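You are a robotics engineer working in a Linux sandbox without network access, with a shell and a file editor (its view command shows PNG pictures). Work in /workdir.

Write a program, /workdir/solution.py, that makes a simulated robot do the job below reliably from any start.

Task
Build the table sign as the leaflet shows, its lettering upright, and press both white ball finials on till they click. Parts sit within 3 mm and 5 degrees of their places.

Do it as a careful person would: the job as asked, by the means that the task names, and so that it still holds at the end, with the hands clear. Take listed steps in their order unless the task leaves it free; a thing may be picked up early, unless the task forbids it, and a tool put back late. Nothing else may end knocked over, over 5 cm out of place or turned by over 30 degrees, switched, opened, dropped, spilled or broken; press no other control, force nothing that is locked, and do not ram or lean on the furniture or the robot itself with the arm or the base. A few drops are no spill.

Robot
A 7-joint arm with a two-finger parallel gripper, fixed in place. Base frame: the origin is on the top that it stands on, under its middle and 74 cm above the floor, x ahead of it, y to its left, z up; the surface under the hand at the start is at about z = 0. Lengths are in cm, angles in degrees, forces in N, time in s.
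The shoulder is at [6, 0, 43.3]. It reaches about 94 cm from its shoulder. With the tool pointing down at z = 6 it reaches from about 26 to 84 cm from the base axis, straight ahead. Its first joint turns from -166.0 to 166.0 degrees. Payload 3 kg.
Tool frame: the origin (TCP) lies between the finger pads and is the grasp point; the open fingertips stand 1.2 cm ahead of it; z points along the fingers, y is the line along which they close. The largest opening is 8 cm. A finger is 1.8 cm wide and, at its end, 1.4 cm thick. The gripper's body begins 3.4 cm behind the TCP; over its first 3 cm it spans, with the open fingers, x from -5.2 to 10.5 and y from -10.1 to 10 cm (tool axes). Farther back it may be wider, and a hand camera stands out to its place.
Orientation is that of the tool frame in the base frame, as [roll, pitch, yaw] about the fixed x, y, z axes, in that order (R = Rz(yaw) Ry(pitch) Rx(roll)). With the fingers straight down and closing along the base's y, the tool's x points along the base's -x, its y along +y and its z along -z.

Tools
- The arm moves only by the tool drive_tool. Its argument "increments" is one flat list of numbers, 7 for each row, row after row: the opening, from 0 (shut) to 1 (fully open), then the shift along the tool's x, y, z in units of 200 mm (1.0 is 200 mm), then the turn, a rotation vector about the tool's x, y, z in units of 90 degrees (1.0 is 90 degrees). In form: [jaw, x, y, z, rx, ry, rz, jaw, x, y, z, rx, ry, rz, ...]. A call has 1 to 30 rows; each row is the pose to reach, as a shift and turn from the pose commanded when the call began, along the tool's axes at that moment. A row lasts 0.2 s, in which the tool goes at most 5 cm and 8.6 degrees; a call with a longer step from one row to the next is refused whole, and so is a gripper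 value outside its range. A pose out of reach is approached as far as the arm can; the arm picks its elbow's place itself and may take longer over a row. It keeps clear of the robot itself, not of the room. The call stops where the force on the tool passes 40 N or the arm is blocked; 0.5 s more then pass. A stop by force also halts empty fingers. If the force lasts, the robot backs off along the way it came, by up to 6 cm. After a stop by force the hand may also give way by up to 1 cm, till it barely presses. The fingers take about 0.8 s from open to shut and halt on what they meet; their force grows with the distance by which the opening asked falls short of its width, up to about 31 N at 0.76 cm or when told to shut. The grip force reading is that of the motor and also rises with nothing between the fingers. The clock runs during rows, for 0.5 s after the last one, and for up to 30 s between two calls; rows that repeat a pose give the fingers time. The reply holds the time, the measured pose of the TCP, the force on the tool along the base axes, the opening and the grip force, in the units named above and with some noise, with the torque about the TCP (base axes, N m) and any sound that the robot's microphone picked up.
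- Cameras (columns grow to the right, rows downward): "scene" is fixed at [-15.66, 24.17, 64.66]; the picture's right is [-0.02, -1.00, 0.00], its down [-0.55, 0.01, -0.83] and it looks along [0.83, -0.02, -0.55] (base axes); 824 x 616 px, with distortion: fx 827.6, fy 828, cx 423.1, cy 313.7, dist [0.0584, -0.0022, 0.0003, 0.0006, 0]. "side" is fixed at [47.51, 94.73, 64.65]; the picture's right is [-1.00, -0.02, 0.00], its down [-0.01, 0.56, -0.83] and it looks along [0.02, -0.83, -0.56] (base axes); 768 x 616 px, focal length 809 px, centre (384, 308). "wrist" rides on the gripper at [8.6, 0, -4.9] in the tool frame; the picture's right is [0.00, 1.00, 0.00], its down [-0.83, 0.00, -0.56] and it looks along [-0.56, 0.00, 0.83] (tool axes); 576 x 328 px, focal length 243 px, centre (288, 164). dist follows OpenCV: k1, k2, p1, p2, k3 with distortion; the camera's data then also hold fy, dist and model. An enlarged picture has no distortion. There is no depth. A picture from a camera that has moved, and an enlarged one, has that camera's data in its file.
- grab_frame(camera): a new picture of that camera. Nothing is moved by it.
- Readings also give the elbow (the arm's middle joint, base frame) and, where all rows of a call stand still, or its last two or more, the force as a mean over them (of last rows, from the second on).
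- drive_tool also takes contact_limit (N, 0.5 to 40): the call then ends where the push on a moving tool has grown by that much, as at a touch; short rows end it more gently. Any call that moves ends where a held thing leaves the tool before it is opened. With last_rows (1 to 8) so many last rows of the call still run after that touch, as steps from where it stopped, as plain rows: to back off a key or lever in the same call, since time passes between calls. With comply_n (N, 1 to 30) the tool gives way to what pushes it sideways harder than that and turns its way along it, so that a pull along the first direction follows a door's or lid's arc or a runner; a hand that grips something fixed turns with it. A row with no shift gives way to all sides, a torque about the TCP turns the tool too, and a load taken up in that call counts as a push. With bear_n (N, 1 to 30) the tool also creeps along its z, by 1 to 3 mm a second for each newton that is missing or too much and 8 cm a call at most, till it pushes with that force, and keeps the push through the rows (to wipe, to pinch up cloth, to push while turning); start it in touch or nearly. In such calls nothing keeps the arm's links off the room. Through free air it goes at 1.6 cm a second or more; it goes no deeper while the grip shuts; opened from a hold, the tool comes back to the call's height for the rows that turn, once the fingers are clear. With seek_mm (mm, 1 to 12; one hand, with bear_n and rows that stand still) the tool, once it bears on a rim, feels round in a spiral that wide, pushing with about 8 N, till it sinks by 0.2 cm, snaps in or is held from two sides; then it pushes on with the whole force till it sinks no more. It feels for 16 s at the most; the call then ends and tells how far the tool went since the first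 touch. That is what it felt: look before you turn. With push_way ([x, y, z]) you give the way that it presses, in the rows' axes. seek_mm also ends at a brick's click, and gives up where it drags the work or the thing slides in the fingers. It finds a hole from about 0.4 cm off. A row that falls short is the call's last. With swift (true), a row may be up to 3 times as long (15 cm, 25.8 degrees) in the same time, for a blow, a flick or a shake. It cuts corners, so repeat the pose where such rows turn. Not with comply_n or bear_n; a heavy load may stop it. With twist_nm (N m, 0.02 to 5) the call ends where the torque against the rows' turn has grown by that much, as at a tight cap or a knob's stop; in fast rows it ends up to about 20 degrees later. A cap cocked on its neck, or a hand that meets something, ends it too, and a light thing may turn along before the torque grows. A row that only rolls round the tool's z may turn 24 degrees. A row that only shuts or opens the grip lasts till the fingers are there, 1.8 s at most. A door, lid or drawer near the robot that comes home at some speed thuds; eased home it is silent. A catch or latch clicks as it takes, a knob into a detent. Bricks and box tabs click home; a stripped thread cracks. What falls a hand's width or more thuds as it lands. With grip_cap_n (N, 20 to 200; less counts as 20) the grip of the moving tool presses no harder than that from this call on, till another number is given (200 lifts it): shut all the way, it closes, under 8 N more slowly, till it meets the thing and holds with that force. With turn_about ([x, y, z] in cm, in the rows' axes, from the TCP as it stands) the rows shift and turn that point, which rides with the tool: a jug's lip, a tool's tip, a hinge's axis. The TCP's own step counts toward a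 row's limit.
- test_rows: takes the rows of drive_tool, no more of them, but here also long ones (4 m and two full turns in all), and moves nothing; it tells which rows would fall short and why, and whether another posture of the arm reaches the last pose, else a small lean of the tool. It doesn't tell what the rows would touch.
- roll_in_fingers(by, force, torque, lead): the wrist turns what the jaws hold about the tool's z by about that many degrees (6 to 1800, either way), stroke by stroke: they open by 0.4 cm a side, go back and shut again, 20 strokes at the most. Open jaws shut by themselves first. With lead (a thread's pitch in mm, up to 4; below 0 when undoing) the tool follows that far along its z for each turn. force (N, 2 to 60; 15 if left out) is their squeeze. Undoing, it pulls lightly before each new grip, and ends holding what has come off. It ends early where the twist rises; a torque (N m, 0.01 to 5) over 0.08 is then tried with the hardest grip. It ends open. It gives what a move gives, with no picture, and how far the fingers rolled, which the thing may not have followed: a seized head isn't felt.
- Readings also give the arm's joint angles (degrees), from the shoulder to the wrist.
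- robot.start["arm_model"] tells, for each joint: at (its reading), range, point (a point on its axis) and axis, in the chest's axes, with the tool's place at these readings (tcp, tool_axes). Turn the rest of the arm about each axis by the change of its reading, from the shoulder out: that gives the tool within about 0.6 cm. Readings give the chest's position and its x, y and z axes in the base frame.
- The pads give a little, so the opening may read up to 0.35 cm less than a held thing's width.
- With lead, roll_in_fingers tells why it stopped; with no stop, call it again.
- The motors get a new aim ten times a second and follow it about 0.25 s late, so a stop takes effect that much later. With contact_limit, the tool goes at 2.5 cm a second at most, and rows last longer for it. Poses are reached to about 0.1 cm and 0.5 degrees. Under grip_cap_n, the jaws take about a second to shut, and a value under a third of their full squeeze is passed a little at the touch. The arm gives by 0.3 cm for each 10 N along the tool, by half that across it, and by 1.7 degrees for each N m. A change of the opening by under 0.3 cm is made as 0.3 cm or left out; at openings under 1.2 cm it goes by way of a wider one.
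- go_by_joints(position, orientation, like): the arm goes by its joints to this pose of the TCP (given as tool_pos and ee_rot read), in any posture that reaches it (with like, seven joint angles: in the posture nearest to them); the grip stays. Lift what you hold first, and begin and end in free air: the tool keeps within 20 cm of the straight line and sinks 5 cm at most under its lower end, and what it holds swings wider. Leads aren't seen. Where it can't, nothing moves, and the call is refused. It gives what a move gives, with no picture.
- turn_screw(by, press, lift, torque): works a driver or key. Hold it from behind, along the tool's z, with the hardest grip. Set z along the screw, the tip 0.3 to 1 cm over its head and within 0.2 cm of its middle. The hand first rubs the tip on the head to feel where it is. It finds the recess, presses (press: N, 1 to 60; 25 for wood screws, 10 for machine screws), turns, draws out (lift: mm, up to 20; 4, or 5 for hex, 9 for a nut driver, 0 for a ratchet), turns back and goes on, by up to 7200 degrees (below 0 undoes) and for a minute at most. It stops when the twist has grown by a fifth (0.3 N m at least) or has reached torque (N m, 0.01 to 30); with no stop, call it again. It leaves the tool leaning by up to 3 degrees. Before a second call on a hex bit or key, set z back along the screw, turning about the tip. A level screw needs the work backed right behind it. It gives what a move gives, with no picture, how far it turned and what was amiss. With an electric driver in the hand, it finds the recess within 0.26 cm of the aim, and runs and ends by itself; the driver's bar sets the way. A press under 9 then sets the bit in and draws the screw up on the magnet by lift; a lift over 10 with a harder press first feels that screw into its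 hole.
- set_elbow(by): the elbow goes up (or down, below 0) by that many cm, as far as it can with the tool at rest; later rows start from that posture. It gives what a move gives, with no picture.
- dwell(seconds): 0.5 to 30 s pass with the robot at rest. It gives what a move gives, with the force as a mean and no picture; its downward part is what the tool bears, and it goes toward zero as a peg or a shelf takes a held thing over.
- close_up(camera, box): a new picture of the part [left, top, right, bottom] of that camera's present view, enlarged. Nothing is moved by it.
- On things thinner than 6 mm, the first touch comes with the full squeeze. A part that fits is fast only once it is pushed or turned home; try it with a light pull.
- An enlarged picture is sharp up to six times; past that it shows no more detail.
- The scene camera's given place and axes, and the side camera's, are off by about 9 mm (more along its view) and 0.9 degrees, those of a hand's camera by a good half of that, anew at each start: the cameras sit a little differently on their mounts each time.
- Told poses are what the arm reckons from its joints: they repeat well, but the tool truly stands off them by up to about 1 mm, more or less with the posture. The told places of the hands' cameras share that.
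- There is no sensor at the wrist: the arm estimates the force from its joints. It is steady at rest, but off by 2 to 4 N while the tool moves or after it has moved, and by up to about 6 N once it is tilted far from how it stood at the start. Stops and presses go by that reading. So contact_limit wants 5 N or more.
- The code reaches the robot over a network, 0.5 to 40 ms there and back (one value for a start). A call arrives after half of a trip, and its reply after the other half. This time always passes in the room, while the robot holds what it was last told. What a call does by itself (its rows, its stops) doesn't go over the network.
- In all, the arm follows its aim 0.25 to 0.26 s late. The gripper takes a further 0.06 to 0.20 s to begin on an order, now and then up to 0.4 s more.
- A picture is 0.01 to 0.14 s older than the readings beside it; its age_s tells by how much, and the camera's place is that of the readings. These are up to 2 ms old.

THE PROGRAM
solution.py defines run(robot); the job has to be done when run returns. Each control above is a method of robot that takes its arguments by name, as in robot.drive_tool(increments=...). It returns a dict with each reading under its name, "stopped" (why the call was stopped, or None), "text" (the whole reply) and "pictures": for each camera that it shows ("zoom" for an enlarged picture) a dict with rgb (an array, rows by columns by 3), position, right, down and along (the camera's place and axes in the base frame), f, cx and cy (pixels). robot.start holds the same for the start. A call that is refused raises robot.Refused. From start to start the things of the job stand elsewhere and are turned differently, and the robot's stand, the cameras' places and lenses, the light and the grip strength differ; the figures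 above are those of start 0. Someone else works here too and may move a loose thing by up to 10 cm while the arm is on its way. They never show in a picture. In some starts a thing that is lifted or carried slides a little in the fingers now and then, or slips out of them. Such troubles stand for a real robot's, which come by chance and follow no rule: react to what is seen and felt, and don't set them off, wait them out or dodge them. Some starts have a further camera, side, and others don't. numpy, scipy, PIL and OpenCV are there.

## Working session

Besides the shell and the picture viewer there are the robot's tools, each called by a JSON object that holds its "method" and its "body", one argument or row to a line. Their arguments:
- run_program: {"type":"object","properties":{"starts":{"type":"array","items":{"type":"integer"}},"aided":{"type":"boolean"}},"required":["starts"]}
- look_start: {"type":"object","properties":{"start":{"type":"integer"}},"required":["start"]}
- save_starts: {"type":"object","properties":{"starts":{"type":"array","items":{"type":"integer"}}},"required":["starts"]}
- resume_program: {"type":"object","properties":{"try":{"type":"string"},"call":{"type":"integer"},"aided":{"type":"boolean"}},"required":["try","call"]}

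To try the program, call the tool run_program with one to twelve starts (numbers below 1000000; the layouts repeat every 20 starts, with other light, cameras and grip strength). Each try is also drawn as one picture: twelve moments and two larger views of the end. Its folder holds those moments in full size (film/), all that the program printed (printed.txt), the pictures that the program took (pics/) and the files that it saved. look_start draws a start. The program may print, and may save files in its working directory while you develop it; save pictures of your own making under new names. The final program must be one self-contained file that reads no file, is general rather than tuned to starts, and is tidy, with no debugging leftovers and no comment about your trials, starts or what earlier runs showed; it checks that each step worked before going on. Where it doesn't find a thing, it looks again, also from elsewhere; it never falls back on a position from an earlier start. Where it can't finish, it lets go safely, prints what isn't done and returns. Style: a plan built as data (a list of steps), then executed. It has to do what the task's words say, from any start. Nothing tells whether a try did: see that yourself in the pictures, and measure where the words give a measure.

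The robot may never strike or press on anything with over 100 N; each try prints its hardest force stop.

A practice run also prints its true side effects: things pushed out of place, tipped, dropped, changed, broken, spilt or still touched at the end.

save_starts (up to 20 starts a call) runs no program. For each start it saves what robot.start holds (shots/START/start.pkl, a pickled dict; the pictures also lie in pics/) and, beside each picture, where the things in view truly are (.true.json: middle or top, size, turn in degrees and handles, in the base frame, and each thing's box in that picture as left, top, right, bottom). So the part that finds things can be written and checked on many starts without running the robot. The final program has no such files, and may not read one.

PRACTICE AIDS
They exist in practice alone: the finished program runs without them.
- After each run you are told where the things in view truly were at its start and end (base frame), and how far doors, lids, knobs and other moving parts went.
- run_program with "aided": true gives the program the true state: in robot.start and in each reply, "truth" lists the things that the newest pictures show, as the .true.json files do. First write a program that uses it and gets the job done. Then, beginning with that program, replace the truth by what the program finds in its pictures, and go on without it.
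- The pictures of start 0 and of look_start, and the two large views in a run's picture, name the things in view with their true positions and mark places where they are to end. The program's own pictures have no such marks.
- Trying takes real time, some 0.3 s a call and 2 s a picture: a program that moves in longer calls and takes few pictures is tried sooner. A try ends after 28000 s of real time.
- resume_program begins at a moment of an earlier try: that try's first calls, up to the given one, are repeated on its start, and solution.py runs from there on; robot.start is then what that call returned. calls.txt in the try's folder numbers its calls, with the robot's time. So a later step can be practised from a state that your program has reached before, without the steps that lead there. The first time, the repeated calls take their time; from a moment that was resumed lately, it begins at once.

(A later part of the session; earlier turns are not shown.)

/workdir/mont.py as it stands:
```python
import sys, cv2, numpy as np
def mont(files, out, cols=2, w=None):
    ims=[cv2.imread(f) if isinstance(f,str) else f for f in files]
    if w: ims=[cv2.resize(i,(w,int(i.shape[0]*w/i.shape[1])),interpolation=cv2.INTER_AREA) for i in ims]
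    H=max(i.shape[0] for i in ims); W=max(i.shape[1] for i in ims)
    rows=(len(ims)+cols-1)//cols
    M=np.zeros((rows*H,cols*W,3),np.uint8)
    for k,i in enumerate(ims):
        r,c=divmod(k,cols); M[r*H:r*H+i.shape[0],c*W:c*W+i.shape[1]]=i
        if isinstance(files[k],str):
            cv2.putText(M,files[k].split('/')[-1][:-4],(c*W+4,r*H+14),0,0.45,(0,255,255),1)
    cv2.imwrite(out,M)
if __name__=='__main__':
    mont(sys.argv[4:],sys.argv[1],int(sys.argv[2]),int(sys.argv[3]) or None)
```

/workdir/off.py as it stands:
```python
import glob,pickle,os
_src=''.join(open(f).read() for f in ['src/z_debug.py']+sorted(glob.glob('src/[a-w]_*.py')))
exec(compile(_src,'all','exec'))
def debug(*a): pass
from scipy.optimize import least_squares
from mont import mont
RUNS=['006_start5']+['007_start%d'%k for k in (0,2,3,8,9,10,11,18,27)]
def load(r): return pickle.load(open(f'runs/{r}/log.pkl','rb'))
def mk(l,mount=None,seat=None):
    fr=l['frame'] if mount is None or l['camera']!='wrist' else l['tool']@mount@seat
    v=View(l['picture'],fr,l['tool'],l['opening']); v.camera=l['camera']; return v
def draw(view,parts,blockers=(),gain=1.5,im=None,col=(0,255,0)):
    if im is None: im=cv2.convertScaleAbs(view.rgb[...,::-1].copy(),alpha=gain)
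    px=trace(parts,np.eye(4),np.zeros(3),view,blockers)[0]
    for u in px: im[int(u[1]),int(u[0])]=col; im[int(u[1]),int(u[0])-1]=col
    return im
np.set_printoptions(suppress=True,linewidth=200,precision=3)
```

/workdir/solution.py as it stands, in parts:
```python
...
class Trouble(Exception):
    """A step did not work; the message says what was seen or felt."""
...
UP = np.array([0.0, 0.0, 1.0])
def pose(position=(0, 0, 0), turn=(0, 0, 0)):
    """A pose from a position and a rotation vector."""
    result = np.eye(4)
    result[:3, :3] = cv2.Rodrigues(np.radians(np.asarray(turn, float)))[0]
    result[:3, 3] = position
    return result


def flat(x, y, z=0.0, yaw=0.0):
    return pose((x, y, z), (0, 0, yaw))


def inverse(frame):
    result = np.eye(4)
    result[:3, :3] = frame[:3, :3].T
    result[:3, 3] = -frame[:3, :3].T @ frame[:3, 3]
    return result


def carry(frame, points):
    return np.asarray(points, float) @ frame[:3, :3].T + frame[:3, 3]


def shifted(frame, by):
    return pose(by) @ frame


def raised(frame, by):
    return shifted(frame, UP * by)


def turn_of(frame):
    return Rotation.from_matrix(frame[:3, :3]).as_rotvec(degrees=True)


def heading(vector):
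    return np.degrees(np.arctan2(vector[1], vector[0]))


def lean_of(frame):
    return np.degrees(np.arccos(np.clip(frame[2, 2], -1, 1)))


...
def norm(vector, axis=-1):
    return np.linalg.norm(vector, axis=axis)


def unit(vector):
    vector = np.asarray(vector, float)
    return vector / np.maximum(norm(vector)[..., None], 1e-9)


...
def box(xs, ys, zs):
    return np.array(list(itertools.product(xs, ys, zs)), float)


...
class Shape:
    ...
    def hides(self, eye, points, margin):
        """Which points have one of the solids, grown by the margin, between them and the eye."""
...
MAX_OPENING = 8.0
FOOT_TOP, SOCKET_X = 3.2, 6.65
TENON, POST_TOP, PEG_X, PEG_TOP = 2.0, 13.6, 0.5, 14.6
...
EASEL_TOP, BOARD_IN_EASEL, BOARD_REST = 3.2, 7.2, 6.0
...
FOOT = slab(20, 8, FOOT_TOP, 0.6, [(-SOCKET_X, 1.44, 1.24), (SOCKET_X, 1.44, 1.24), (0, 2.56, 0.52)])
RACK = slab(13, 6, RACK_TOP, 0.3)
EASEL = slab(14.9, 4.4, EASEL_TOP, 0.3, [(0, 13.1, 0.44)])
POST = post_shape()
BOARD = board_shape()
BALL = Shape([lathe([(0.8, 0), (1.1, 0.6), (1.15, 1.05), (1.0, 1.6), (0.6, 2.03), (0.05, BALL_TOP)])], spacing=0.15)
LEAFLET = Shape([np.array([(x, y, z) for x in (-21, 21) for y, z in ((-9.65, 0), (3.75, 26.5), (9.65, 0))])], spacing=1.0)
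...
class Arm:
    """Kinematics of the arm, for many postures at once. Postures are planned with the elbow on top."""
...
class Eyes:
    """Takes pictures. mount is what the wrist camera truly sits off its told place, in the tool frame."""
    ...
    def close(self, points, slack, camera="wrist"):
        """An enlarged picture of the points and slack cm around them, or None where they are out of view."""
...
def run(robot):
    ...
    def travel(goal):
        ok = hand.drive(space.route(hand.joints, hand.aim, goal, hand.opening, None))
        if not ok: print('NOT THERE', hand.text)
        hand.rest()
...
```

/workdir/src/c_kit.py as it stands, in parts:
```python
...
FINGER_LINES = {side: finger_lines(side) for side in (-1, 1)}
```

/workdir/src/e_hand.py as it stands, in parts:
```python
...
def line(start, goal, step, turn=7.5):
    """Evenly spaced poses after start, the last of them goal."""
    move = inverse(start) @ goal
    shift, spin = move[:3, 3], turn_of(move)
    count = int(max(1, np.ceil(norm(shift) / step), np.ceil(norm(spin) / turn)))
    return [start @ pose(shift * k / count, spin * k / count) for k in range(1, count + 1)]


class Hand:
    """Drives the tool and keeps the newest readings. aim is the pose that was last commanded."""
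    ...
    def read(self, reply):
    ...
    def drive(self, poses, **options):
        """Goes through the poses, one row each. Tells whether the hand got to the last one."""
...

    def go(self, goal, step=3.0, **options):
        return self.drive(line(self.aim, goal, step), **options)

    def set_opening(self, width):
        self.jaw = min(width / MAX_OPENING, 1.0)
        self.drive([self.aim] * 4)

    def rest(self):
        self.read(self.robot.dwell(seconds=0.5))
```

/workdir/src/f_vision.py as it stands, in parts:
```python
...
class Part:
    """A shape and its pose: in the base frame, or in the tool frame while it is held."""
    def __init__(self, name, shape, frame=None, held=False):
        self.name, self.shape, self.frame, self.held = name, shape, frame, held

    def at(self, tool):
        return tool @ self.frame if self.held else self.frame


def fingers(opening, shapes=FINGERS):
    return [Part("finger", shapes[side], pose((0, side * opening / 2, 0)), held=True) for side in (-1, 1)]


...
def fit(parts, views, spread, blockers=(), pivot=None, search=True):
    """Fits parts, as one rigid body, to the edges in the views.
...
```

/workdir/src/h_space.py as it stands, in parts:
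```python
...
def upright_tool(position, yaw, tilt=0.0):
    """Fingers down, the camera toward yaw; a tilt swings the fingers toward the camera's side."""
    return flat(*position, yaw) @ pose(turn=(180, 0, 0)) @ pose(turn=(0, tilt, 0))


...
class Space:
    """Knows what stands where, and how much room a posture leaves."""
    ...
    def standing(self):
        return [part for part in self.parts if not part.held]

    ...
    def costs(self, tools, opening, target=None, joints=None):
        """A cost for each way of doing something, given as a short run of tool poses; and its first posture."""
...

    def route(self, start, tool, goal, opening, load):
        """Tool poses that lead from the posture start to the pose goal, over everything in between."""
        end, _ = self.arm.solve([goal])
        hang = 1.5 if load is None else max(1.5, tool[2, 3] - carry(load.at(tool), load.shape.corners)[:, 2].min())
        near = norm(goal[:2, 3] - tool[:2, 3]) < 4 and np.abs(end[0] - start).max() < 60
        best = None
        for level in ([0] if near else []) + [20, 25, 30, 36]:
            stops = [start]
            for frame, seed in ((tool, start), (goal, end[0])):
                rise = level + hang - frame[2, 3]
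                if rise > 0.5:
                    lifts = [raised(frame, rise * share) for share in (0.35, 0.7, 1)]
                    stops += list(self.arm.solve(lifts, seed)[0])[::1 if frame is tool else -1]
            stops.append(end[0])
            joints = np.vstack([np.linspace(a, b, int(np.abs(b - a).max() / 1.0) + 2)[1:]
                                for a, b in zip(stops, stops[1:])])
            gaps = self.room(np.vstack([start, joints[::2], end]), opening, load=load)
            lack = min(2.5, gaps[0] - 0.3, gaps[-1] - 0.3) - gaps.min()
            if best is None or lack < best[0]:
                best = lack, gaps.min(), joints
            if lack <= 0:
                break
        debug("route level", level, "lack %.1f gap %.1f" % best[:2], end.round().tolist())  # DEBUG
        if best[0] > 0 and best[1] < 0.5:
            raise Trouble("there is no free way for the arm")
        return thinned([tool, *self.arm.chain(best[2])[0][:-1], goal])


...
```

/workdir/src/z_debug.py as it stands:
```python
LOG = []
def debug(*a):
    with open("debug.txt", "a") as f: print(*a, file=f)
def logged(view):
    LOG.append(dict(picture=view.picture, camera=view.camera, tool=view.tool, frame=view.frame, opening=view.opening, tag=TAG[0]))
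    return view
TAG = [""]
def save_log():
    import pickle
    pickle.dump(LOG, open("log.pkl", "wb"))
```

```bash
cd /workdir && python3 - <<'EOF'
s=open('src/e_hand.py').read()
a=s.index('    def go(self')
s=s[:a]+'''    def go(self, goal, step=3.0, **options):
        return self.drive(line(self.aim, goal, step), **options)

    def feel(self, goal, step=0.5, limit=8):
        """Goes to the goal unless something pushes back first."""
        return self.go(goal, step, contact_limit=limit)

    def set_opening(self, width):
        self.jaw = min(width / MAX_OPENING, 1.0)
        self.drive([self.aim] * 4)

    def rest(self):
        """Lets the arm come to rest in free air; later moves start from where it then stands."""
        self.read(self.robot.dwell(seconds=0.5))
        self.aim = self.tool

    def lift_elbow(self):
        for _ in range(3):
            if abs(self.joints[2]) > 12:
                self.read(self.robot.set_elbow(by=30))
'''
open('src/e_hand.py','w').write(s)
s=open('src/h_space.py').read()
s=s.replace('''    def route(self''','''    def hidden(self, eyes, points, target):
        """For each place of the camera, the share of the points that other things hide."""
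        others = [(part.shape, inverse(part.frame)) for part in self.standing() if part is not target]
        return np.array([np.any([shape.hides(carry(back, eye), carry(back, points), 0.3) for shape, back in others], axis=0).mean()
                         for eye in eyes])

    def route(self''')
open('src/h_space.py','w').write(s)
s=open('src/f_vision.py').read()
s=s.replace('''        self.name, self.shape, self.frame, self.held = name, shape, frame, held
''','''        self.name, self.shape, self.frame, self.held = name, shape, frame, held
        self.mounted = False
''')
open('src/f_vision.py','w').write(s)
EOF
cat > x5.py <<'EOF'


SOCKETS = [flat(SOCKET_X, 0, FOOT_TOP - TENON), flat(-SOCKET_X, 0, FOOT_TOP - TENON, 180)]
TILTS = (0, -10, 10, -20, 20, -30, 30)
def truth(robot, name, cam='wrist'):
    r = robot.grab_frame(camera=cam)
    return [(t['centre'], t['yaw'], t['tilt']) for t in r['truth'] if name in t['name']]
def show(f): return np.round(f[:3, 3], 2).tolist(), np.round(turn_of(f), 1).tolist()
def run(robot):
    try: job(robot)
    finally: save_log()
def job(robot):
    hand = Hand(robot); arm = Arm(robot.start); eyes = Eyes(robot, hand); space = Space(arm)
    hand.lift_elbow(); hand.rest()
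    space.sites.append(hand.tool[:2, 3])
    hand.go(raised(hand.aim, 42 - hand.aim[2, 3])); hand.rest()
    T = robot.start['truth'] + robot.grab_frame(camera='scene')['truth']
    shapes = dict(foot=(FOOT, -1.6), post=(POST, -7.3), chalk=(BOARD, 0), ball=(BALL, -1.1), leaflet=(LEAFLET, -13.3))
    P = {}
    for t in T:
        for k, (s, dz) in shapes.items():
            if k in t['name']:
                x, y, z = t['centre']
                if all(norm(p.frame[:2, 3] - (x, y)) > 1 for p in P.get(k, [])): P.setdefault(k, []).append(Part(k, s, flat(x, y, z + dz, t['yaw'])))
    P['rack'] = [Part('rack', RACK, raised((P['post'][0].frame + P['post'][1].frame) / 2, -0.7))]
    P['easel'] = [Part('easel', EASEL, raised(P['chalk'][0].frame, -7.2))]
    for k in P:
        space.parts += P[k]
        if k != 'leaflet': space.sites += [p.frame[:2, 3] for p in P[k]]
    LOG.append(dict(tag='truth', parts={k: [p.frame for p in v] for k, v in P.items()}, seat=eyes.seat))
    foot = P['foot'][0]
    marks = fingers(hand.opening, FINGER_LINES)
    views = [eyes.close(carry(f.at(hand.tool), f.shape.solids[0]), 0.5) for f in fingers(hand.opening)]
    ch, q = fit(marks, views, [.6, .4, .6, .5, .5, .5], pivot=eyes.seat[:3, 3]); eyes.mount = inverse(ch); debug('mount', q)
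    def load(): return next((p for p in space.parts if p.held), None)
    def travel(goal):
        hand.lift_elbow()
        ok = hand.drive(space.route(hand.joints, hand.aim, goal, hand.opening, load()))
        if not ok: raise Trouble('NOT THERE ' + hand.text)
        hand.lift_elbow(); hand.rest()
        hand.go(goal); hand.rest()
    def shots(part, *spots, slack=0.7):
        TAG[0] = part.name + ('-held' if part.held else '')
        return [v for v in (eyes.close(carry(part.at(hand.tool), s), slack) for s in spots or [part.shape.corners]) if v]
    def measure(parts, views, spread):
        ch, q = fit(parts, views, spread, [p for p in space.parts if p not in parts] + fingers(hand.opening))
        old = parts[0].frame
        debug('fit', parts[0].name, 'held' if parts[0].held else '', 'q %.2f' % q, np.round((ch @ old)[:3, 3] - old[:3, 3], 2), np.round(turn_of(ch), 1), '->', show((hand.tool if parts[0].held else np.eye(4)) @ ch @ old))
        if q > .5:
            for p in parts: p.frame = ch @ p.frame
        return q
    def sign(): return [foot] + [p for p in space.parts if p.mounted]
    def choose(part, grips, seats, opening, rise):
        picks = [part.frame @ g for g in grips]
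        c1, q1 = space.costs([[raised(t, rise), t] for t in picks], opening, part)
        c1 += 20 * space.hidden([(raised(t, rise) @ eyes.seat)[:3, 3] for t in picks], carry(part.frame, part.shape.middle[None]), part)
        c1 += np.array([lean_of(t @ pose(turn=(180, 0, 0))) for t in picks]) ** 2 / 150
        best = None
        for seat, target in seats:
            c2, q2 = space.costs([[raised(seat @ g, 8), seat @ g] for g in grips], opening, target)
            k = np.argmin(c1 + c2)
            if best is None or (c1 + c2)[k] < best[0]: best = (c1 + c2)[k], grips[k], seat, c1[k], c2[k]
        debug('choose', part.name, np.round(best[3:], 1), show(best[1]))
        return best[1], best[2]
    def pick(part, grip, opening, rise, spread, lift):
        hand.set_opening(opening)
        travel(raised(part.frame @ grip, rise))
        if measure([part], shots(part), spread) < .5: debug('TRUTH', truth(robot, part.name)); raise Trouble('not seen')
        goal = part.frame @ grip
        hand.go(raised(goal, rise - 1)); 
        if not hand.feel(goal): raise Trouble('hit ' + hand.text)
        hand.rest(); hand.go(goal)
        hand.set_opening(0)
        part.frame, part.held = inverse(hand.tool) @ part.frame, True
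        debug('gripped', show(part.frame))
        hand.go(raised(hand.aim, lift), 1.0); hand.rest()
    def let_go(part, opening, up):
        part.frame, part.held, part.mounted = hand.tool @ part.frame, False, True
        hand.set_opening(opening); hand.go(raised(hand.aim, up), 1.5); hand.rest()
        debug('TRUTH', truth(robot, part.name), 'est', show(part.frame))
    posts = list(P['post']); free = list(SOCKETS)
    for post in posts:
        grips = [upright_tool((0, 0, 12.3), y, t) for y in (0, 90, 180, 270) for t in TILTS]
        grip, seat = choose(post, grips, [(foot.frame @ s, None) for s in free], 4.2, 6)
        k = int(np.argmin([norm((foot.frame @ s - seat)[:3, 3]) for s in free])); socket = free.pop(k)
        pick(post, grip, 4.2, 6, (.3, .3, .03, .01, .01, 1), 4)
        measure([post], shots(post, POST.solids[0], POST.solids[1]), (.4, .03, .4, .2, 4, .3)); debug('TRUTH', truth(robot, 'post'))
        travel(raised(foot.frame @ socket @ inverse(post.frame), 12))
        if measure(sign(), shots(foot), (.5, .5, .02, .01, .01, 1.5)) < .5: debug('TRUTH', truth(robot, 'foot')); raise Trouble('foot not seen')
        for h in (3.0, 2.6):
            hand.go(raised(foot.frame @ socket @ inverse(post.frame), h)); hand.rest()
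            vs = shots(post, POST.solids[0], POST.solids[1]) + shots(foot)
            measure([post], vs, (.4, .03, .4, .2, 4, .3)); measure(sign(), vs, (.2, .2, .03, .01, .01, .5)); debug('TRUTH', truth(robot, 'post'), truth(robot, 'foot'))
        goal = foot.frame @ socket @ inverse(post.frame)
        hand.go(raised(goal, 2.5)); hand.rest(); debug('off', show(inverse(raised(goal, 2.5)) @ hand.tool))
        hand.feel(raised(goal, -.5), .2, 10); debug('depth left', (hand.tool - goal)[2, 3].round(2))
        if (hand.tool - goal)[2, 3] > .3: raise Trouble('post stuck')
        let_go(post, 4.2, 6)
        measure([post], shots(post), (.2, .2, .2, 1, 1, 1))
    board = P['chalk'][0]
    seats = [(foot.frame @ flat(0, 0, FOOT_TOP + BOARD_REST, y), None) for y in (0, 180)]
    grip, seat = choose(board, [upright_tool((0, 0, 4.3), y, t) for y in (0, 180) for t in TILTS], seats, 2.5, 6)
    socket = inverse(foot.frame) @ seat
    pick(board, grip, 2.5, 6, (.05, .3, .03, .01, .01, 1) if 0 else (.2, .2, .03, .01, .01, 1), 5)
    def edge_spots():
        s = np.sign(carry(inverse(board.frame), eyes.seat[:3, 3])[0])
        return [np.array(x) * (s, 1, 1) for x in ([(6, 0, 3.8), (6, 0, -3.8)], [(6, 0, 3.8), (5.35, 0, 5.35)], [(3.8, 0, 6), (5.35, 0, 5.35)], [(3.8, 0, 6), (1, 0, 5.6)])]
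    measure([board], shots(board, *edge_spots(), slack=.3), (.4, .03, .4, .2, 3, .3)); debug('TRUTH', truth(robot, 'chalk'))
    travel(raised(foot.frame @ socket @ inverse(board.frame), 18))
    if measure(sign(), shots(foot), (.5, .5, .02, .01, .01, 1.5)) < .5: debug('TRUTH', truth(robot, 'foot')); raise Trouble('foot not seen')
    hand.go(raised(foot.frame @ socket @ inverse(board.frame), 11.5)); hand.rest()
    measure([board], shots(board, *edge_spots(), slack=.3), (.4, .03, .4, .2, 3, .3)); debug('TRUTH', truth(robot, 'chalk'))
    measure(sign(), shots(foot) + [v for p in posts for v in shots(p, POST.solids[2])], (.2, .2, .03, .01, .01, .5)); debug('TRUTH', truth(robot, 'foot'))
    goal = foot.frame @ socket @ inverse(board.frame)
    hand.go(raised(goal, 11.3)); hand.rest(); debug('off', show(inverse(raised(goal, 11.3)) @ hand.tool))
    for h in (9, 7, 5, 3, 1, -.5):
        if not hand.feel(raised(goal, h), .3, 8): break
    debug('depth left', (hand.tool - goal)[2, 3].round(2))
    if (hand.tool - goal)[2, 3] > .4: raise Trouble('board stuck')
    let_go(board, 2.5, 6)
    free = list(posts)
    for ball in P['ball']:
        grips = [upright_tool((0, 0, max(1.42, .2 + 1.2 * np.cos(np.radians(t)) + .9 * abs(np.sin(np.radians(t))))), y, t) for y in range(0, 360, 30) for t in TILTS]
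        seats = [(p.frame @ flat(PEG_X, 0, POST_TOP, y), p) for p in free for y in range(0, 360, 30)]
        grip, seat = choose(ball, grips, seats, 4.2, 6)
        post = min(free, key=lambda p: norm((p.frame - seat)[:2, 3])); free.remove(post); socket = inverse(post.frame) @ seat
        pick(ball, grip, 4.2, 6, (.4, .4, .01, .01, .01, .01), 4)
        measure([ball], shots(ball, slack=.3), (.2, .03, .2, .2, 3, .01)); debug('TRUTH', truth(robot, 'ball'))
        travel(raised(post.frame @ socket @ inverse(ball.frame), 8))
        if measure(sign(), shots(foot), (.5, .5, .02, .01, .01, 1.5)) < .5: debug('TRUTH', truth(robot, 'foot')); raise Trouble('foot not seen')
        hand.go(raised(post.frame @ socket @ inverse(ball.frame), 2.5)); hand.rest()
        measure([ball], shots(ball, slack=.3), (.2, .03, .2, .2, 3, .01)); debug('TRUTH', truth(robot, 'ball'))
        measure([post], shots(post, POST.solids[2], slack=1.2), (.2, .2, .03, .01, .01, .5)); debug('TRUTH', truth(robot, 'post'))
        goal = post.frame @ socket @ inverse(ball.frame)
        hand.go(raised(goal, 1.4)); hand.rest()
        for lim in (6, 10, 10, 8):
            hand.feel(raised(goal, -1.2), .1, lim); debug('depth left', (hand.tool - goal)[2, 3].round(2))
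            if 'click' in hand.text: break
        let_go(ball, 4.2, 6)
    hand.go(raised(hand.aim, 10)); print('done')
EOF
cat src/z_debug.py src/[a-h]_*.py x5.py > solution.py
```

```text
(no output)
```

{"method": "run_program", "body": {
  "starts": [0],
  "aided": true
}}

```text
start 0: the program ran to its end; ended at 242 s after 221 calls; force stops 0; side effects: none; picture: runs/008_start0/film.png
truly, at the start (base frame, cm): terrazzo sign foot middle [52.2, 25.7, 1.6], turned 105.0 degrees; grooved post middle [69.2, 40.4, 8.0], turned -45.0 degrees; grooved post middle [73.7, 35.9, 8.0], turned -45.0 degrees; treats chalkboard middle [52.7, 6.7, 7.2], turned -135.0 degrees; white ball finial middle [39.9, 17.5, 1.1], turned 147.0 degrees; white ball finial middle [67.5, 28.8, 1.1], turned 121.0 degrees; leaflet middle [77.7, 8.7, 13.3], turned -132.0 degrees; pink letter block middle [31.3, -4.5, 1.5], turned -135.0 degrees; red letter block middle [27.4, -9.0, 1.5], turned 45.0 degrees; yellow letter block middle [26.9, 0.7, 1.5], turned -45.0 degrees; leaflet middle [37.7, -39.2, 13.3], turned -135.0 degrees; purple letter block middle [22.8, -4.1, 1.5], turned -135.0 degrees
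truly, at the end (base frame, cm): terrazzo sign foot middle [52.2, 25.7, 1.6], turned 105.0 degrees; grooved post middle [50.6, 32.2, 8.7], turned 105.0 degrees; grooved post middle [54.0, 19.1, 8.7], turned -75.0 degrees; treats chalkboard middle [52.4, 25.4, 9.2], turned 104.0 degrees; white ball finial middle [54.2, 18.3, 16.2], turned -106.0 degrees; white ball finial middle [50.4, 32.7, 16.2], turned -165.0 degrees; leaflet middle [77.7, 8.7, 13.3], turned -132.0 degrees
done
```

View /workdir/runs/008_start0/film.png

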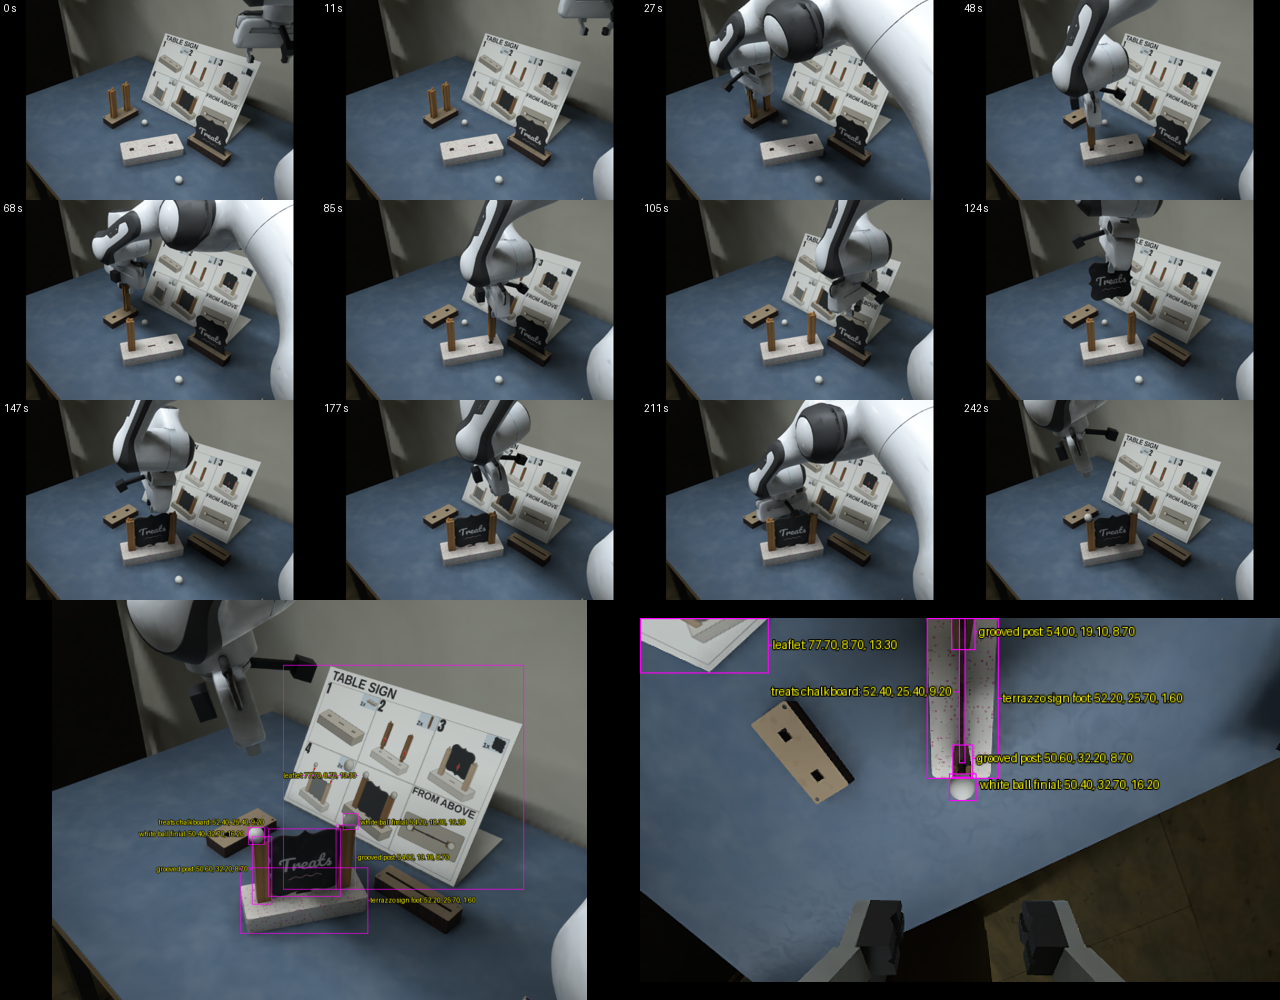

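```bash
cd /workdir && grep -v '^   t.*\] $' runs/008_start0/debug.txt | cut -c1-330
```

```text
   t 0.9 p [53.35, -6.07, 34.32] F [0.2, 0.2, 0.1] w 7.99 q [27, -6, -34, 139, -5, 46, -4] ['out of reach, approached as far as the arm can: row 1']
   t 1.7 p [53.35, -6.07, 34.32] F [0.2, 0.3, 0.1] w 7.99 q [27, -6, -34, 139, -5, 46, -4] ['out of reach, approached as far as the arm can: row 1']
   t 2.5 p [53.35, -6.07, 34.32] F [0.2, 0.2, 0.2] w 7.99 q [27, -6, -34, 139, -5, 46, -4] ['out of reach, approached as far as the arm can: row 1']
mount 0.9586476288277155
choose post [3.2 0. ] ([0.0, 0.0, 12.3], [0.0, 180.0, 0.0])
   t 9.3 p [53.35, -6.08, 42.01] F [0.9, 0.7, -0.6] w 4.22 q [26, -13, -32, 133, -8, 59, -1] ['out of reach, approached as far as the arm can: row 1']
   t 10.1 p [53.35, -6.07, 42.01] F [0.9, 0.8, -0.6] w 4.22 q [26, -13, -32, 133, -8, 59, -1] ['out of reach, approached as far as the arm can: row 1']
   t 10.9 p [53.35, -6.08, 42.01] F [1.0, 0.8, -0.6] w 4.22 q [26, -13, -32, 133, -8, 59, -1] ['out of reach, approached as far as the arm can: row 1']
route level 20 lack -0.5 gap 3.0 [[33.0, 53.0, 0.0, 73.0, -0.0, 54.0, 78.0]]
   t 16.1 p [69.19, 40.39, 19.03] F [0.2, 1.2, 0.1] w 4.22 q [42, 54, -13, 72, 13, 55, 72] ['out of reach, approached as far as the arm can: row 1']
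   t 16.9 p [69.19, 40.39, 19.03] F [0.1, 1.2, 0.1] w 4.22 q [42, 54, -13, 72, 13, 55, 72] ['out of reach, approached as far as the arm can: row 1']
   t 17.7 p [69.19, 40.39, 19.03] F [0.1, 1.2, 0.2] w 4.22 q [42, 54, -13, 72, 13, 55, 72] ['out of reach, approached as far as the arm can: row 1']
fit post  q 0.98 [-0.05  0.1  -0.  ] [-0.   0.   0.1] -> ([69.15, 40.5, 0.7], [-0.0, 0.0, -44.9])
gripped ([-0.17, -0.01, 12.35], [-0.4, 179.4, 0.2])
fit post held q 0.93 [ 0.03 -0.   -0.11] [-0.  -0.3 -0. ] -> ([69.18, 40.48, 4.77], [-0.1, -0.3, -44.9])
TRUTH [([69.1, 40.4, 12.0], -45.0, 0), ([73.7, 35.9, 8.0], -45.0, 0)]
route level 20 lack -0.3 gap 1.7 [[36.0, 15.0, 0.0, 127.0, -1.0, 38.0, -68.0]]
fit foot  q 1.00 [0.02 0.07 0.  ] [ 0.   0.  -0.5] -> ([52.22, 25.77, 0.0], [0.0, -0.0, 104.5])
fit post held q 0.93 [-0.03  0.    0.06] [-0.   0.2  0. ] -> ([50.54, 32.2, 4.16], [-0.3, 0.2, 104.6])
fit foot  q 1.00 [ 0.01  0.   -0.01] [-0. -0. -0.] -> ([52.23, 25.78, -0.01], [-0.0, 0.0, 104.5])
TRUTH [([50.5, 32.2, 11.5], 105.0, 1), ([73.7, 35.9, 8.0], -45.0, 0)] [([52.2, 25.7, 1.6], 105.0, 0)]
fit post held q 0.91 [-0.    0.    0.27] [-0.  0.  0.] -> ([50.61, 32.2, 3.57], [-0.3, 0.2, 104.6])
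fit foot  q 1.00 [ 0.02 -0.02 -0.01] [-0. -0.  0.] -> ([52.24, 25.76, -0.01], [-0.0, 0.0, 104.5])
TRUTH [([50.6, 32.2, 11.1], 105.0, 1), ([73.7, 35.9, 8.0], -45.0, 0)] [([52.2, 25.7, 1.6], 105.0, 0)]
off ([0.05, -0.02, 0.02], [-0.4, -0.3, -0.1])
   t 53.0 p [50.58, 32.21, 13.71] F [0.2, 2.3, 0.8] w 1.77 q [32, 31, 4, 125, -5, 24, -65] ["stopped in row 15: the force on the tool changed by as much as was asked; the commanded pose now lies on the row's line, as far along as the tool got"]
depth left -0.04
TRUTH [([50.5, 32.2, 8.7], 104.0, 0), ([73.7, 35.9, 8.0], -45.0, 0)] est ([50.55, 32.28, 1.14], [0.3, -0.1, 104.1])
fit post  q 0.99 [-0.02 -0.07  0.13] [-0.7 -0.2  0.1] -> ([50.53, 32.22, 1.27], [-0.4, 0.3, 104.2])
choose post [3.2 0.2] ([0.0, 0.0, 12.3], [180.0, 0.0, 0.0])
route level 20 lack -0.5 gap 3.0 [[28.0, 57.0, 0.0, 65.0, -0.0, 57.0, -107.0]]
fit post  q 0.96 [-0.05  0.09 -0.05] [ 0.   0.  -0.2] -> ([73.65, 35.99, 0.65], [-0.0, 0.0, -45.2])
gripped ([-0.07, -0.02, 12.29], [-179.8, 0.2, -0.0])
fit post held q 0.90 [ 0.01 -0.01 -0.  ] [-0.1  0.1 -0. ] -> ([73.57, 36.04, 4.69], [-0.1, -0.1, -45.2])
TRUTH [([50.5, 32.2, 8.7], 104.0, 0), ([73.6, 36.0, 12.0], -45.0, 0)]
route level 20 lack -0.3 gap 1.7 [[22.0, 11.0, 0.0, 134.0, 0.0, 35.0, -83.0]]
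fit foot  q 1.00 [ 0.02 -0.01  0.01] [ 0.  0. -0.] -> ([52.26, 25.75, -0.01], [-0.0, 0.0, 104.5])
fit post held q 0.89 [-0.02  0.01  0.28] [-0.  0.  0.] -> ([53.95, 19.34, 3.9], [-0.0, -0.0, -75.8])
fit foot  q 1.00 [ 0.01 -0.01  0.  ] [ 0.  0. -0.] -> ([52.27, 25.75, -0.0], [-0.0, 0.0, 104.5])
TRUTH [([50.5, 32.2, 8.7], 104.0, 0), ([53.9, 19.2, 11.6], -76.0, 0)] [([52.2, 25.7, 1.6], 105.0, 0)]
fit post held q 0.89 [-0.04  0.    0.03] [-0.  -0.4 -0. ] -> ([53.91, 19.37, 3.76], [0.2, 0.3, -75.8])
fit foot  q 1.00 [-0.01 -0.    0.02] [0. 0. 0.] -> ([52.26, 25.74, 0.02], [-0.0, 0.0, 104.5])
TRUTH [([50.5, 32.2, 8.7], 104.0, 0), ([53.9, 19.2, 11.4], -76.0, 0)] [([52.2, 25.7, 1.6], 105.0, 0)]
off ([0.01, 0.0, -0.03], [0.0, -0.3, -0.2])
depth left -0.19
TRUTH [([50.5, 32.2, 8.7], 104.0, 0), ([54.0, 19.3, 8.7], -75.0, 0)] est ([53.99, 19.35, 1.02], [0.1, -0.1, -75.3])
fit post  q 0.98 [-0.09  0.12  0.2 ] [-0.   0.1 -0.2] -> ([53.9, 19.47, 1.22], [0.0, 0.0, -75.5])
choose chalk [5.9 2. ] ([0.0, 0.0, 4.3], [179.3, 0.0, 15.7])
route level 20 lack -0.3 gap 1.7 [[9.0, 19.0, 0.0, 137.0, -11.0, 33.0, -27.0]]
fit chalk  q 0.76 [ 0.    0.04 -0.01] [-0. -0. -0.] -> ([52.7, 6.74, 7.19], [0.0, -0.0, -135.0])
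gripped ([-0.8, -0.01, 4.32], [-179.0, 0.2, -15.8])
fit chalk held q 0.86 [-0.16 -0.02  0.66] [0.2 1.8 0.2] -> ([52.81, 6.75, 11.48], [-2.1, -1.1, -135.2])
TRUTH [([52.7, 6.7, 12.2], -135.0, 1)]
route level 20 lack -0.3 gap 1.7 [[28.0, 4.0, 0.0, 131.0, 12.0, 43.0, 95.0]]
fit foot  q 0.91 [-0.02 -0.1   0.01] [ 0.  0. -0.] -> ([52.25, 25.64, 0.02], [0.0, -0.0, 104.5])
fit chalk held q 0.67 [ 0.15 -0.    0.02] [ 0.   1.4 -0.1] -> ([52.23, 25.81, 20.72], [1.3, -1.1, 104.4])
TRUTH [([52.3, 25.7, 21.4], 104.0, 2)]
fit foot  q 0.86 [0.03 0.01 0.02] [ 0.  0. -0.] -> ([52.27, 25.65, 0.04], [0.0, 0.0, 104.5])
TRUTH [([52.2, 25.7, 1.6], 105.0, 0)]
off ([0.08, 0.01, 0.04], [0.4, -0.1, 0.1])
depth left -0.26
TRUTH [([52.3, 25.5, 9.7], 104.0, 3)] est ([52.41, 25.57, 8.99], [-0.2, 0.2, 104.4])
choose ball [3.5 1.4] ([0.0, 0.0, 1.54], [-170.8, -45.8, -14.9])
route level 20 lack -0.3 gap 1.9 [[30.0, 28.0, 0.0, 148.0, 24.0, 14.0, 9.0]]
fit ball  q 0.63 [ 0.04 -0.01  0.  ] [ 0. -0. -0.] -> ([39.94, 17.49, 0.0], [-0.0, -0.0, 147.0])
gripped ([-0.27, -0.06, 1.52], [170.6, 46.2, 15.1])
fit ball held q 0.84 [ 0.    0.06 -0.1 ] [ 0.  -2.1  0. ] -> ([39.97, 17.54, 4.02], [-2.9, -0.7, 147.0])
TRUTH [([39.9, 17.5, 5.0], 147.0, 0), ([67.5, 28.8, 1.1], 121.0, 0)]
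route level 20 lack -0.5 gap 3.0 [[24.0, 13.0, 0.0, 132.0, -20.0, 38.0, -65.0]]
fit foot  q 0.79 [ 0.04 -0.22 -0.  ] [ 0.  -0.  -0.4] -> ([52.32, 25.43, 0.04], [0.0, -0.0, 104.0])
fit ball held q 0.89 [-0.    0.   -0.01] [-0.  -1.7  0. ] -> ([54.0, 18.64, 17.42], [1.0, 2.1, -105.7])
TRUTH [([54.0, 18.7, 18.4], -106.0, 2), ([67.5, 28.8, 1.1], 121.0, 0)]
fit post  q 0.80 [-0.02 -0.03  0.01] [ 0.  -0.   0.2] -> ([53.89, 19.11, 1.26], [0.0, 0.1, -75.7])
TRUTH [([50.6, 32.2, 8.7], 105.0, 0), ([53.9, 19.2, 8.7], -76.0, 1)]
   t 186.5 p [54.08, 18.81, 16.67] F [0.6, 0.9, 2.4] w 2.21 q [22, 24, 1, 131, -28, 31, -56] ["stopped in row 16: the force on the tool changed by as much as was asked; the commanded pose now lies on the row's line, as far along as the tool got"]
depth left 0.39
   t 188.5 p [54.07, 18.81, 16.67] F [-0.3, 0.8, 0.6] w 2.21 q [22, 24, 1, 131, -28, 31, -56] ["stopped in row 7: the force on the tool changed by as much as was asked; the commanded pose now lies on the row's line, as far along as the tool got"]
depth left 0.39
   t 190.3 p [54.11, 18.81, 16.67] F [0.2, 0.6, 2.3] w 2.21 q [22, 24, 1, 131, -28, 31, -56] ["stopped in row 6: the force on the tool changed by as much as was asked; the commanded pose now lies on the row's line, as far along as the tool got"]
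depth left 0.39
   t 191.9 p [54.08, 18.8, 16.67] F [0.4, -0.3, 1.2] w 2.21 q [22, 24, 1, 131, -29, 30, -56] ["stopped in row 6: the force on the tool changed by as much as was asked; the commanded pose now lies on the row's line, as far along as the tool got"]
depth left 0.39
TRUTH [([54.2, 18.3, 16.2], -106.0, 2), ([67.5, 28.8, 1.1], 121.0, 0)] est ([54.11, 18.73, 15.24], [0.5, -0.1, -105.7])
choose ball [2.  1.5] ([0.0, 0.0, 1.54], [-122.0, -122.0, -10.7])
route level 20 lack -1.4 gap 3.9 [[25.0, 58.0, 0.0, 80.0, -1.0, 51.0, -5.0]]
fit ball  q 0.63 [0.09 0.03 0.  ] [ 0. -0. -0.] -> ([67.59, 28.83, 0.0], [-0.0, -0.0, 121.0])
gripped ([-0.25, 0.03, 1.47], [121.8, 121.8, 10.6])
fit ball held q 0.86 [ 0.04 -0.02 -0.11] [-0. -2. -0.] -> ([67.57, 28.82, 4.1], [-1.2, -2.1, 121.0])
TRUTH [([54.2, 18.3, 16.2], -106.0, 2), ([67.5, 28.8, 5.1], 121.0, 0)]
route level 20 lack -1.2 gap 3.7 [[39.0, 19.0, 0.0, 123.0, -17.0, 45.0, -53.0]]
fit foot  q 0.65 [-0.09  0.31 -0.  ] [ 0.  -0.  -0.2] -> ([52.23, 25.73, 0.04], [0.0, -0.0, 103.9])
fit ball held q 0.79 [-0.01 -0.   -0.  ] [-0.  -0.8 -0. ] -> ([50.39, 32.81, 17.36], [-0.6, 1.1, -166.2])
TRUTH [([54.2, 18.3, 16.2], -106.0, 2), ([50.4, 32.8, 18.3], -166.0, 2)]
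fit post  q 0.78 [ 0.  -0.1 -0. ] [-0.  -0.   0.7] -> ([50.59, 32.11, 1.32], [-0.4, 0.3, 104.3])
TRUTH [([50.6, 32.2, 8.7], 105.0, 0), ([54.0, 19.1, 8.7], -75.0, 2)]
   t 231.2 p [50.51, 32.84, 16.65] F [-0.6, 0.8, 1.2] w 2.21 q [32, 29, 7, 121, -26, 39, -45] ["stopped in row 15: the force on the tool changed by as much as was asked; the commanded pose now lies on the row's line, as far along as the tool got"]
depth left 0.37
   t 233.3 p [50.48, 32.89, 16.63] F [0.0, 0.2, 1.6] w 2.21 q [31, 29, 7, 121, -26, 38, -45] ["stopped in row 8: the force on the tool changed by as much as was asked; the commanded pose now lies on the row's line, as far along as the tool got"]
depth left 0.35
   t 235.3 p [50.51, 32.79, 16.62] F [0.7, 0.8, 3.2] w 2.21 q [31, 29, 7, 121, -26, 38, -45] ["stopped in row 8: the force on the tool changed by as much as was asked; the commanded pose now lies on the row's line, as far along as the tool got"]
depth left 0.34
   t 237.1 p [50.53, 32.8, 16.62] F [1.0, 0.9, 2.0] w 2.21 q [31, 29, 7, 121, -26, 39, -45] ["stopped in row 6: the force on the tool changed by as much as was asked; the commanded pose now lies on the row's line, as far along as the tool got"]
depth left 0.34
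TRUTH [([54.2, 18.3, 16.2], -106.0, 2), ([50.4, 32.7, 16.2], -165.0, 0)] est ([50.55, 32.7, 15.25], [-0.1, -0.7, -165.8])
```

```bash
cd /workdir && cat > s9.py <<'EOF'
exec(open('off.py').read())
L=load('008_start0')
print([(i,l['tag']) for i,l in enumerate(L)])
mont([cv2.convertScaleAbs(L[i]['picture']['rgb'][...,::-1].copy(),alpha=1.4) for i in range(len(L)) if L[i]['tag'] in('post-held','chalk-held')][:20:1][2:6]+[cv2.convertScaleAbs(L[i]['picture']['rgb'][...,::-1].copy(),alpha=2) for i in range(len(L)) if L[i]['tag'] in('chalk-held',)],'tmp/m.png',3)
EOF
python3 s9.py
```

```text
[(0, 'truth'), (1, ''), (2, ''), (3, 'post'), (4, 'post-held'), (5, 'post-held'), (6, 'foot'), (7, 'post-held'), (8, 'post-held'), (9, 'foot'), (10, 'post-held'), (11, 'post-held'), (12, 'foot'), (13, 'post'), (14, 'post'), (15, 'post-held'), (16, 'post-held'), (17, 'foot'), (18, 'post-held'), (19, 'post-held'), (20, 'foot'), (21, 'post-held'), (22, 'post-held'), (23, 'foot'), (24, 'post'), (25, 'chalk'), (26, 'chalk-held'), (27, 'chalk-held'), (28, 'chalk-held'), (29, 'chalk-held'), (30, 'foot'), (31, 'chalk-held'), (32, 'chalk-held'), (33, 'chalk-held'), (34, 'chalk-held'), (35, 'foot'), (36, 'post'), (37, 'post'), (38, 'ball'), (39, 'ball-held'), (40, 'foot'), (41, 'ball-held'), (42, 'post'), (43, 'ball'), (44, 'ball-held'), (45, 'foot'), (46, 'ball-held'), (47, 'post')]
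```

View /workdir/tmp/m.png

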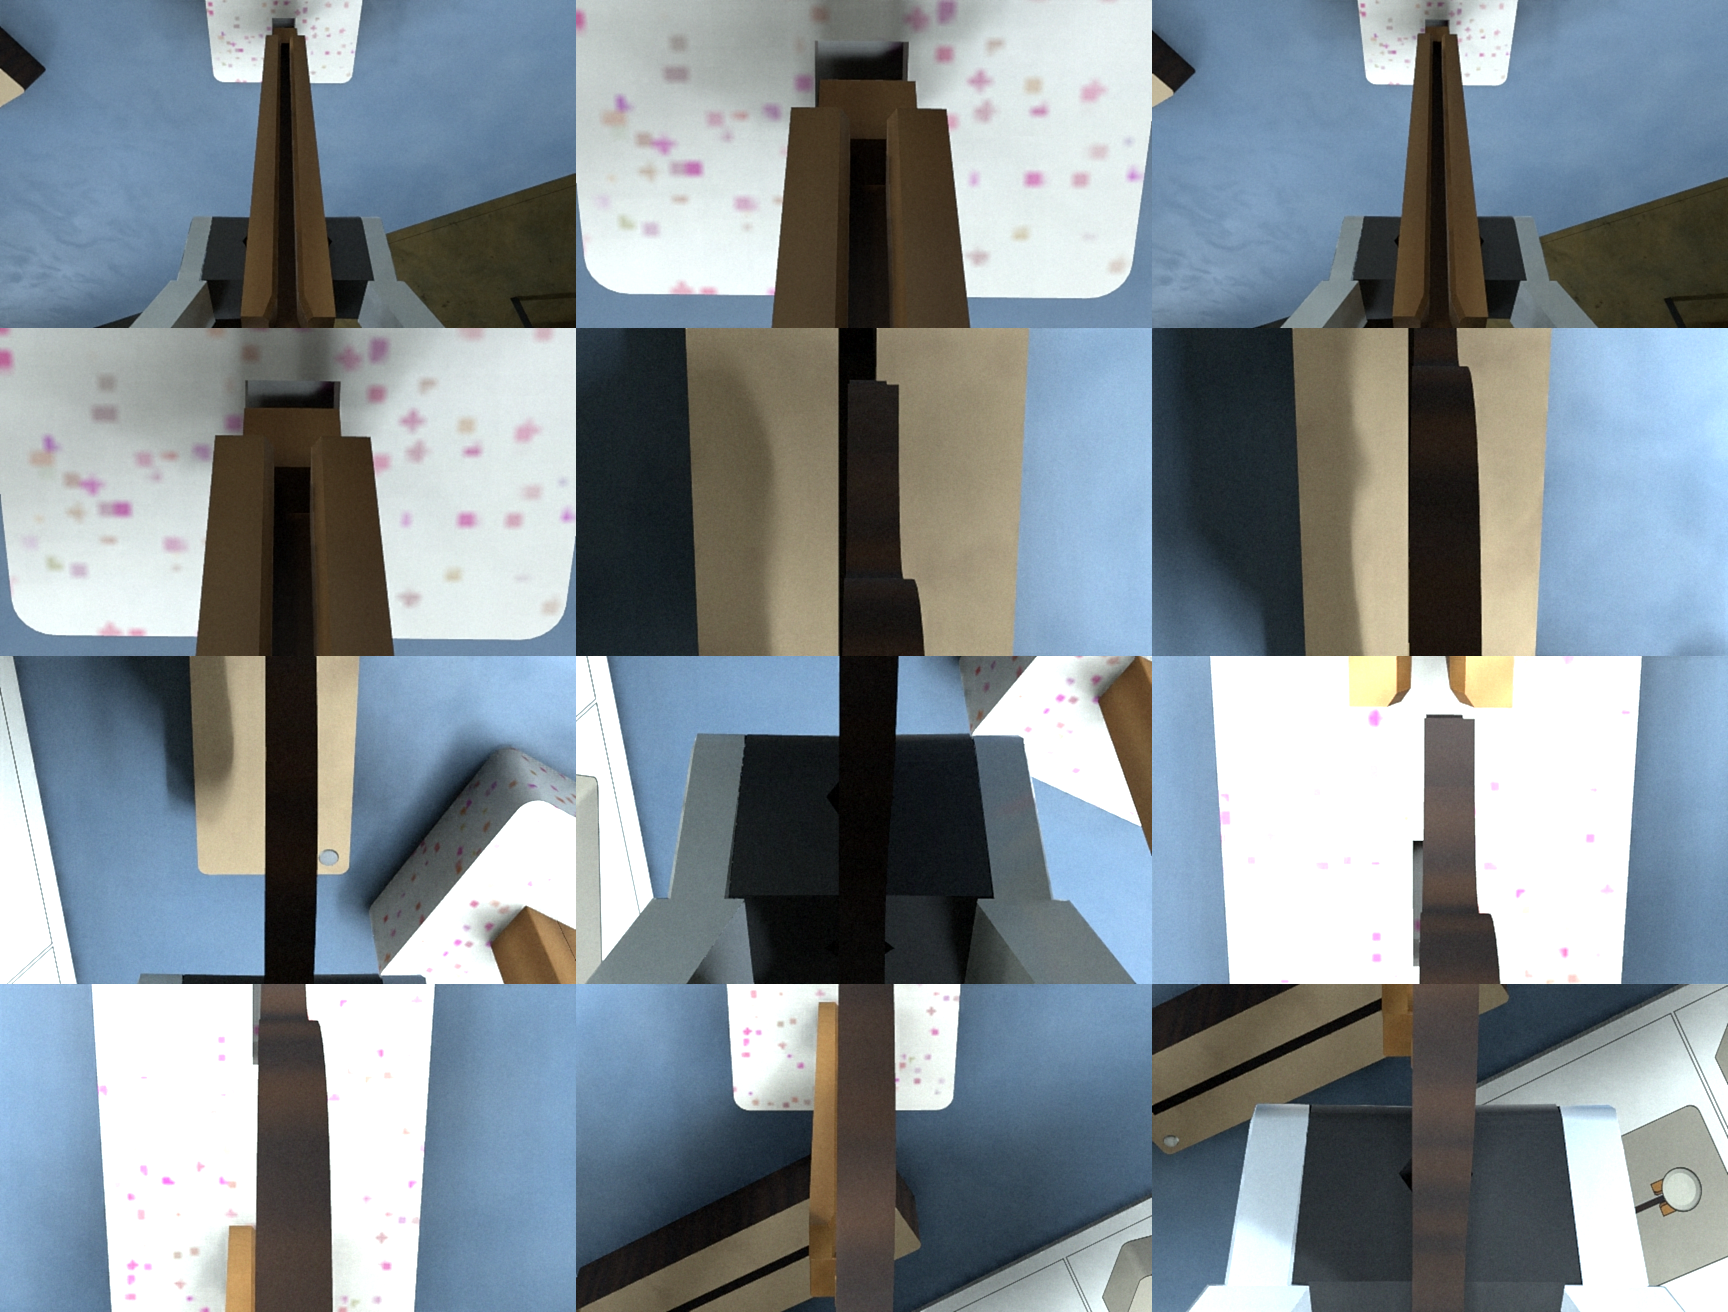

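```bash
cd /workdir && python3 - <<'EOF'
s=open('x5.py').read()
a=s.index("    posts = list(P['post'])")
s=s[:a]+'''    def peek(part, point, dist, yaws, tilts, tag, spots):
        c = []
        for y in yaws:
            for t in tilts:
                T = upright_tool((0, 0, 0), y, t); cam = T @ eyes.seat
                along = unit(cam[:3, 2] - 0.3 * cam[:3, 1])
                c.append(shifted(T, point - dist * along - cam[:3, 3]))
        cost, q = space.costs([[x] for x in c], hand.opening)
        cost += 30 * space.hidden([(x @ eyes.seat)[:3, 3] for x in c], carry(part.frame, part.shape.corners), part)
        k = np.argmin(cost); debug('peek', tag, cost[k], show(c[k]))
        if cost[k] > 100: return
        space.sites.append(c[k][:2, 3]); travel(c[k]); TAG[0] = tag
        for s in spots: eyes.close(carry(part.frame, s), .4)
    board = P['chalk'][0]; b = heading(board.frame[:3, 1])
    for d in (0, 25, -25):
        peek(board, board.frame[:3, 3], 26, (b + d, b + d + 180), (-35, -45), 'board', [BOARD.corners] + [box((0, 6.5 * x), (0,), (0, 6.5)) for x in (-1, 1)] + [EASEL.corners - UP * 7.2])
    post = P['post'][0]; b = heading(post.frame[:3, 1])
    for d in (0, 40, -40):
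        peek(post, carry(post.frame, UP * 9), 24, (b + d, b + d + 180), (-35, -45, -25), 'post', [POST.corners, POST.solids[2], POST.solids[1], RACK.corners + inverse(post.frame)[:3, :3] @ (P['rack'][0].frame - post.frame)[:3, 3]])
'''
open('x6.py','w').write(s)
EOF
cat src/z_debug.py src/[a-h]_*.py x6.py > solution.py
```

```text
(no output)
```

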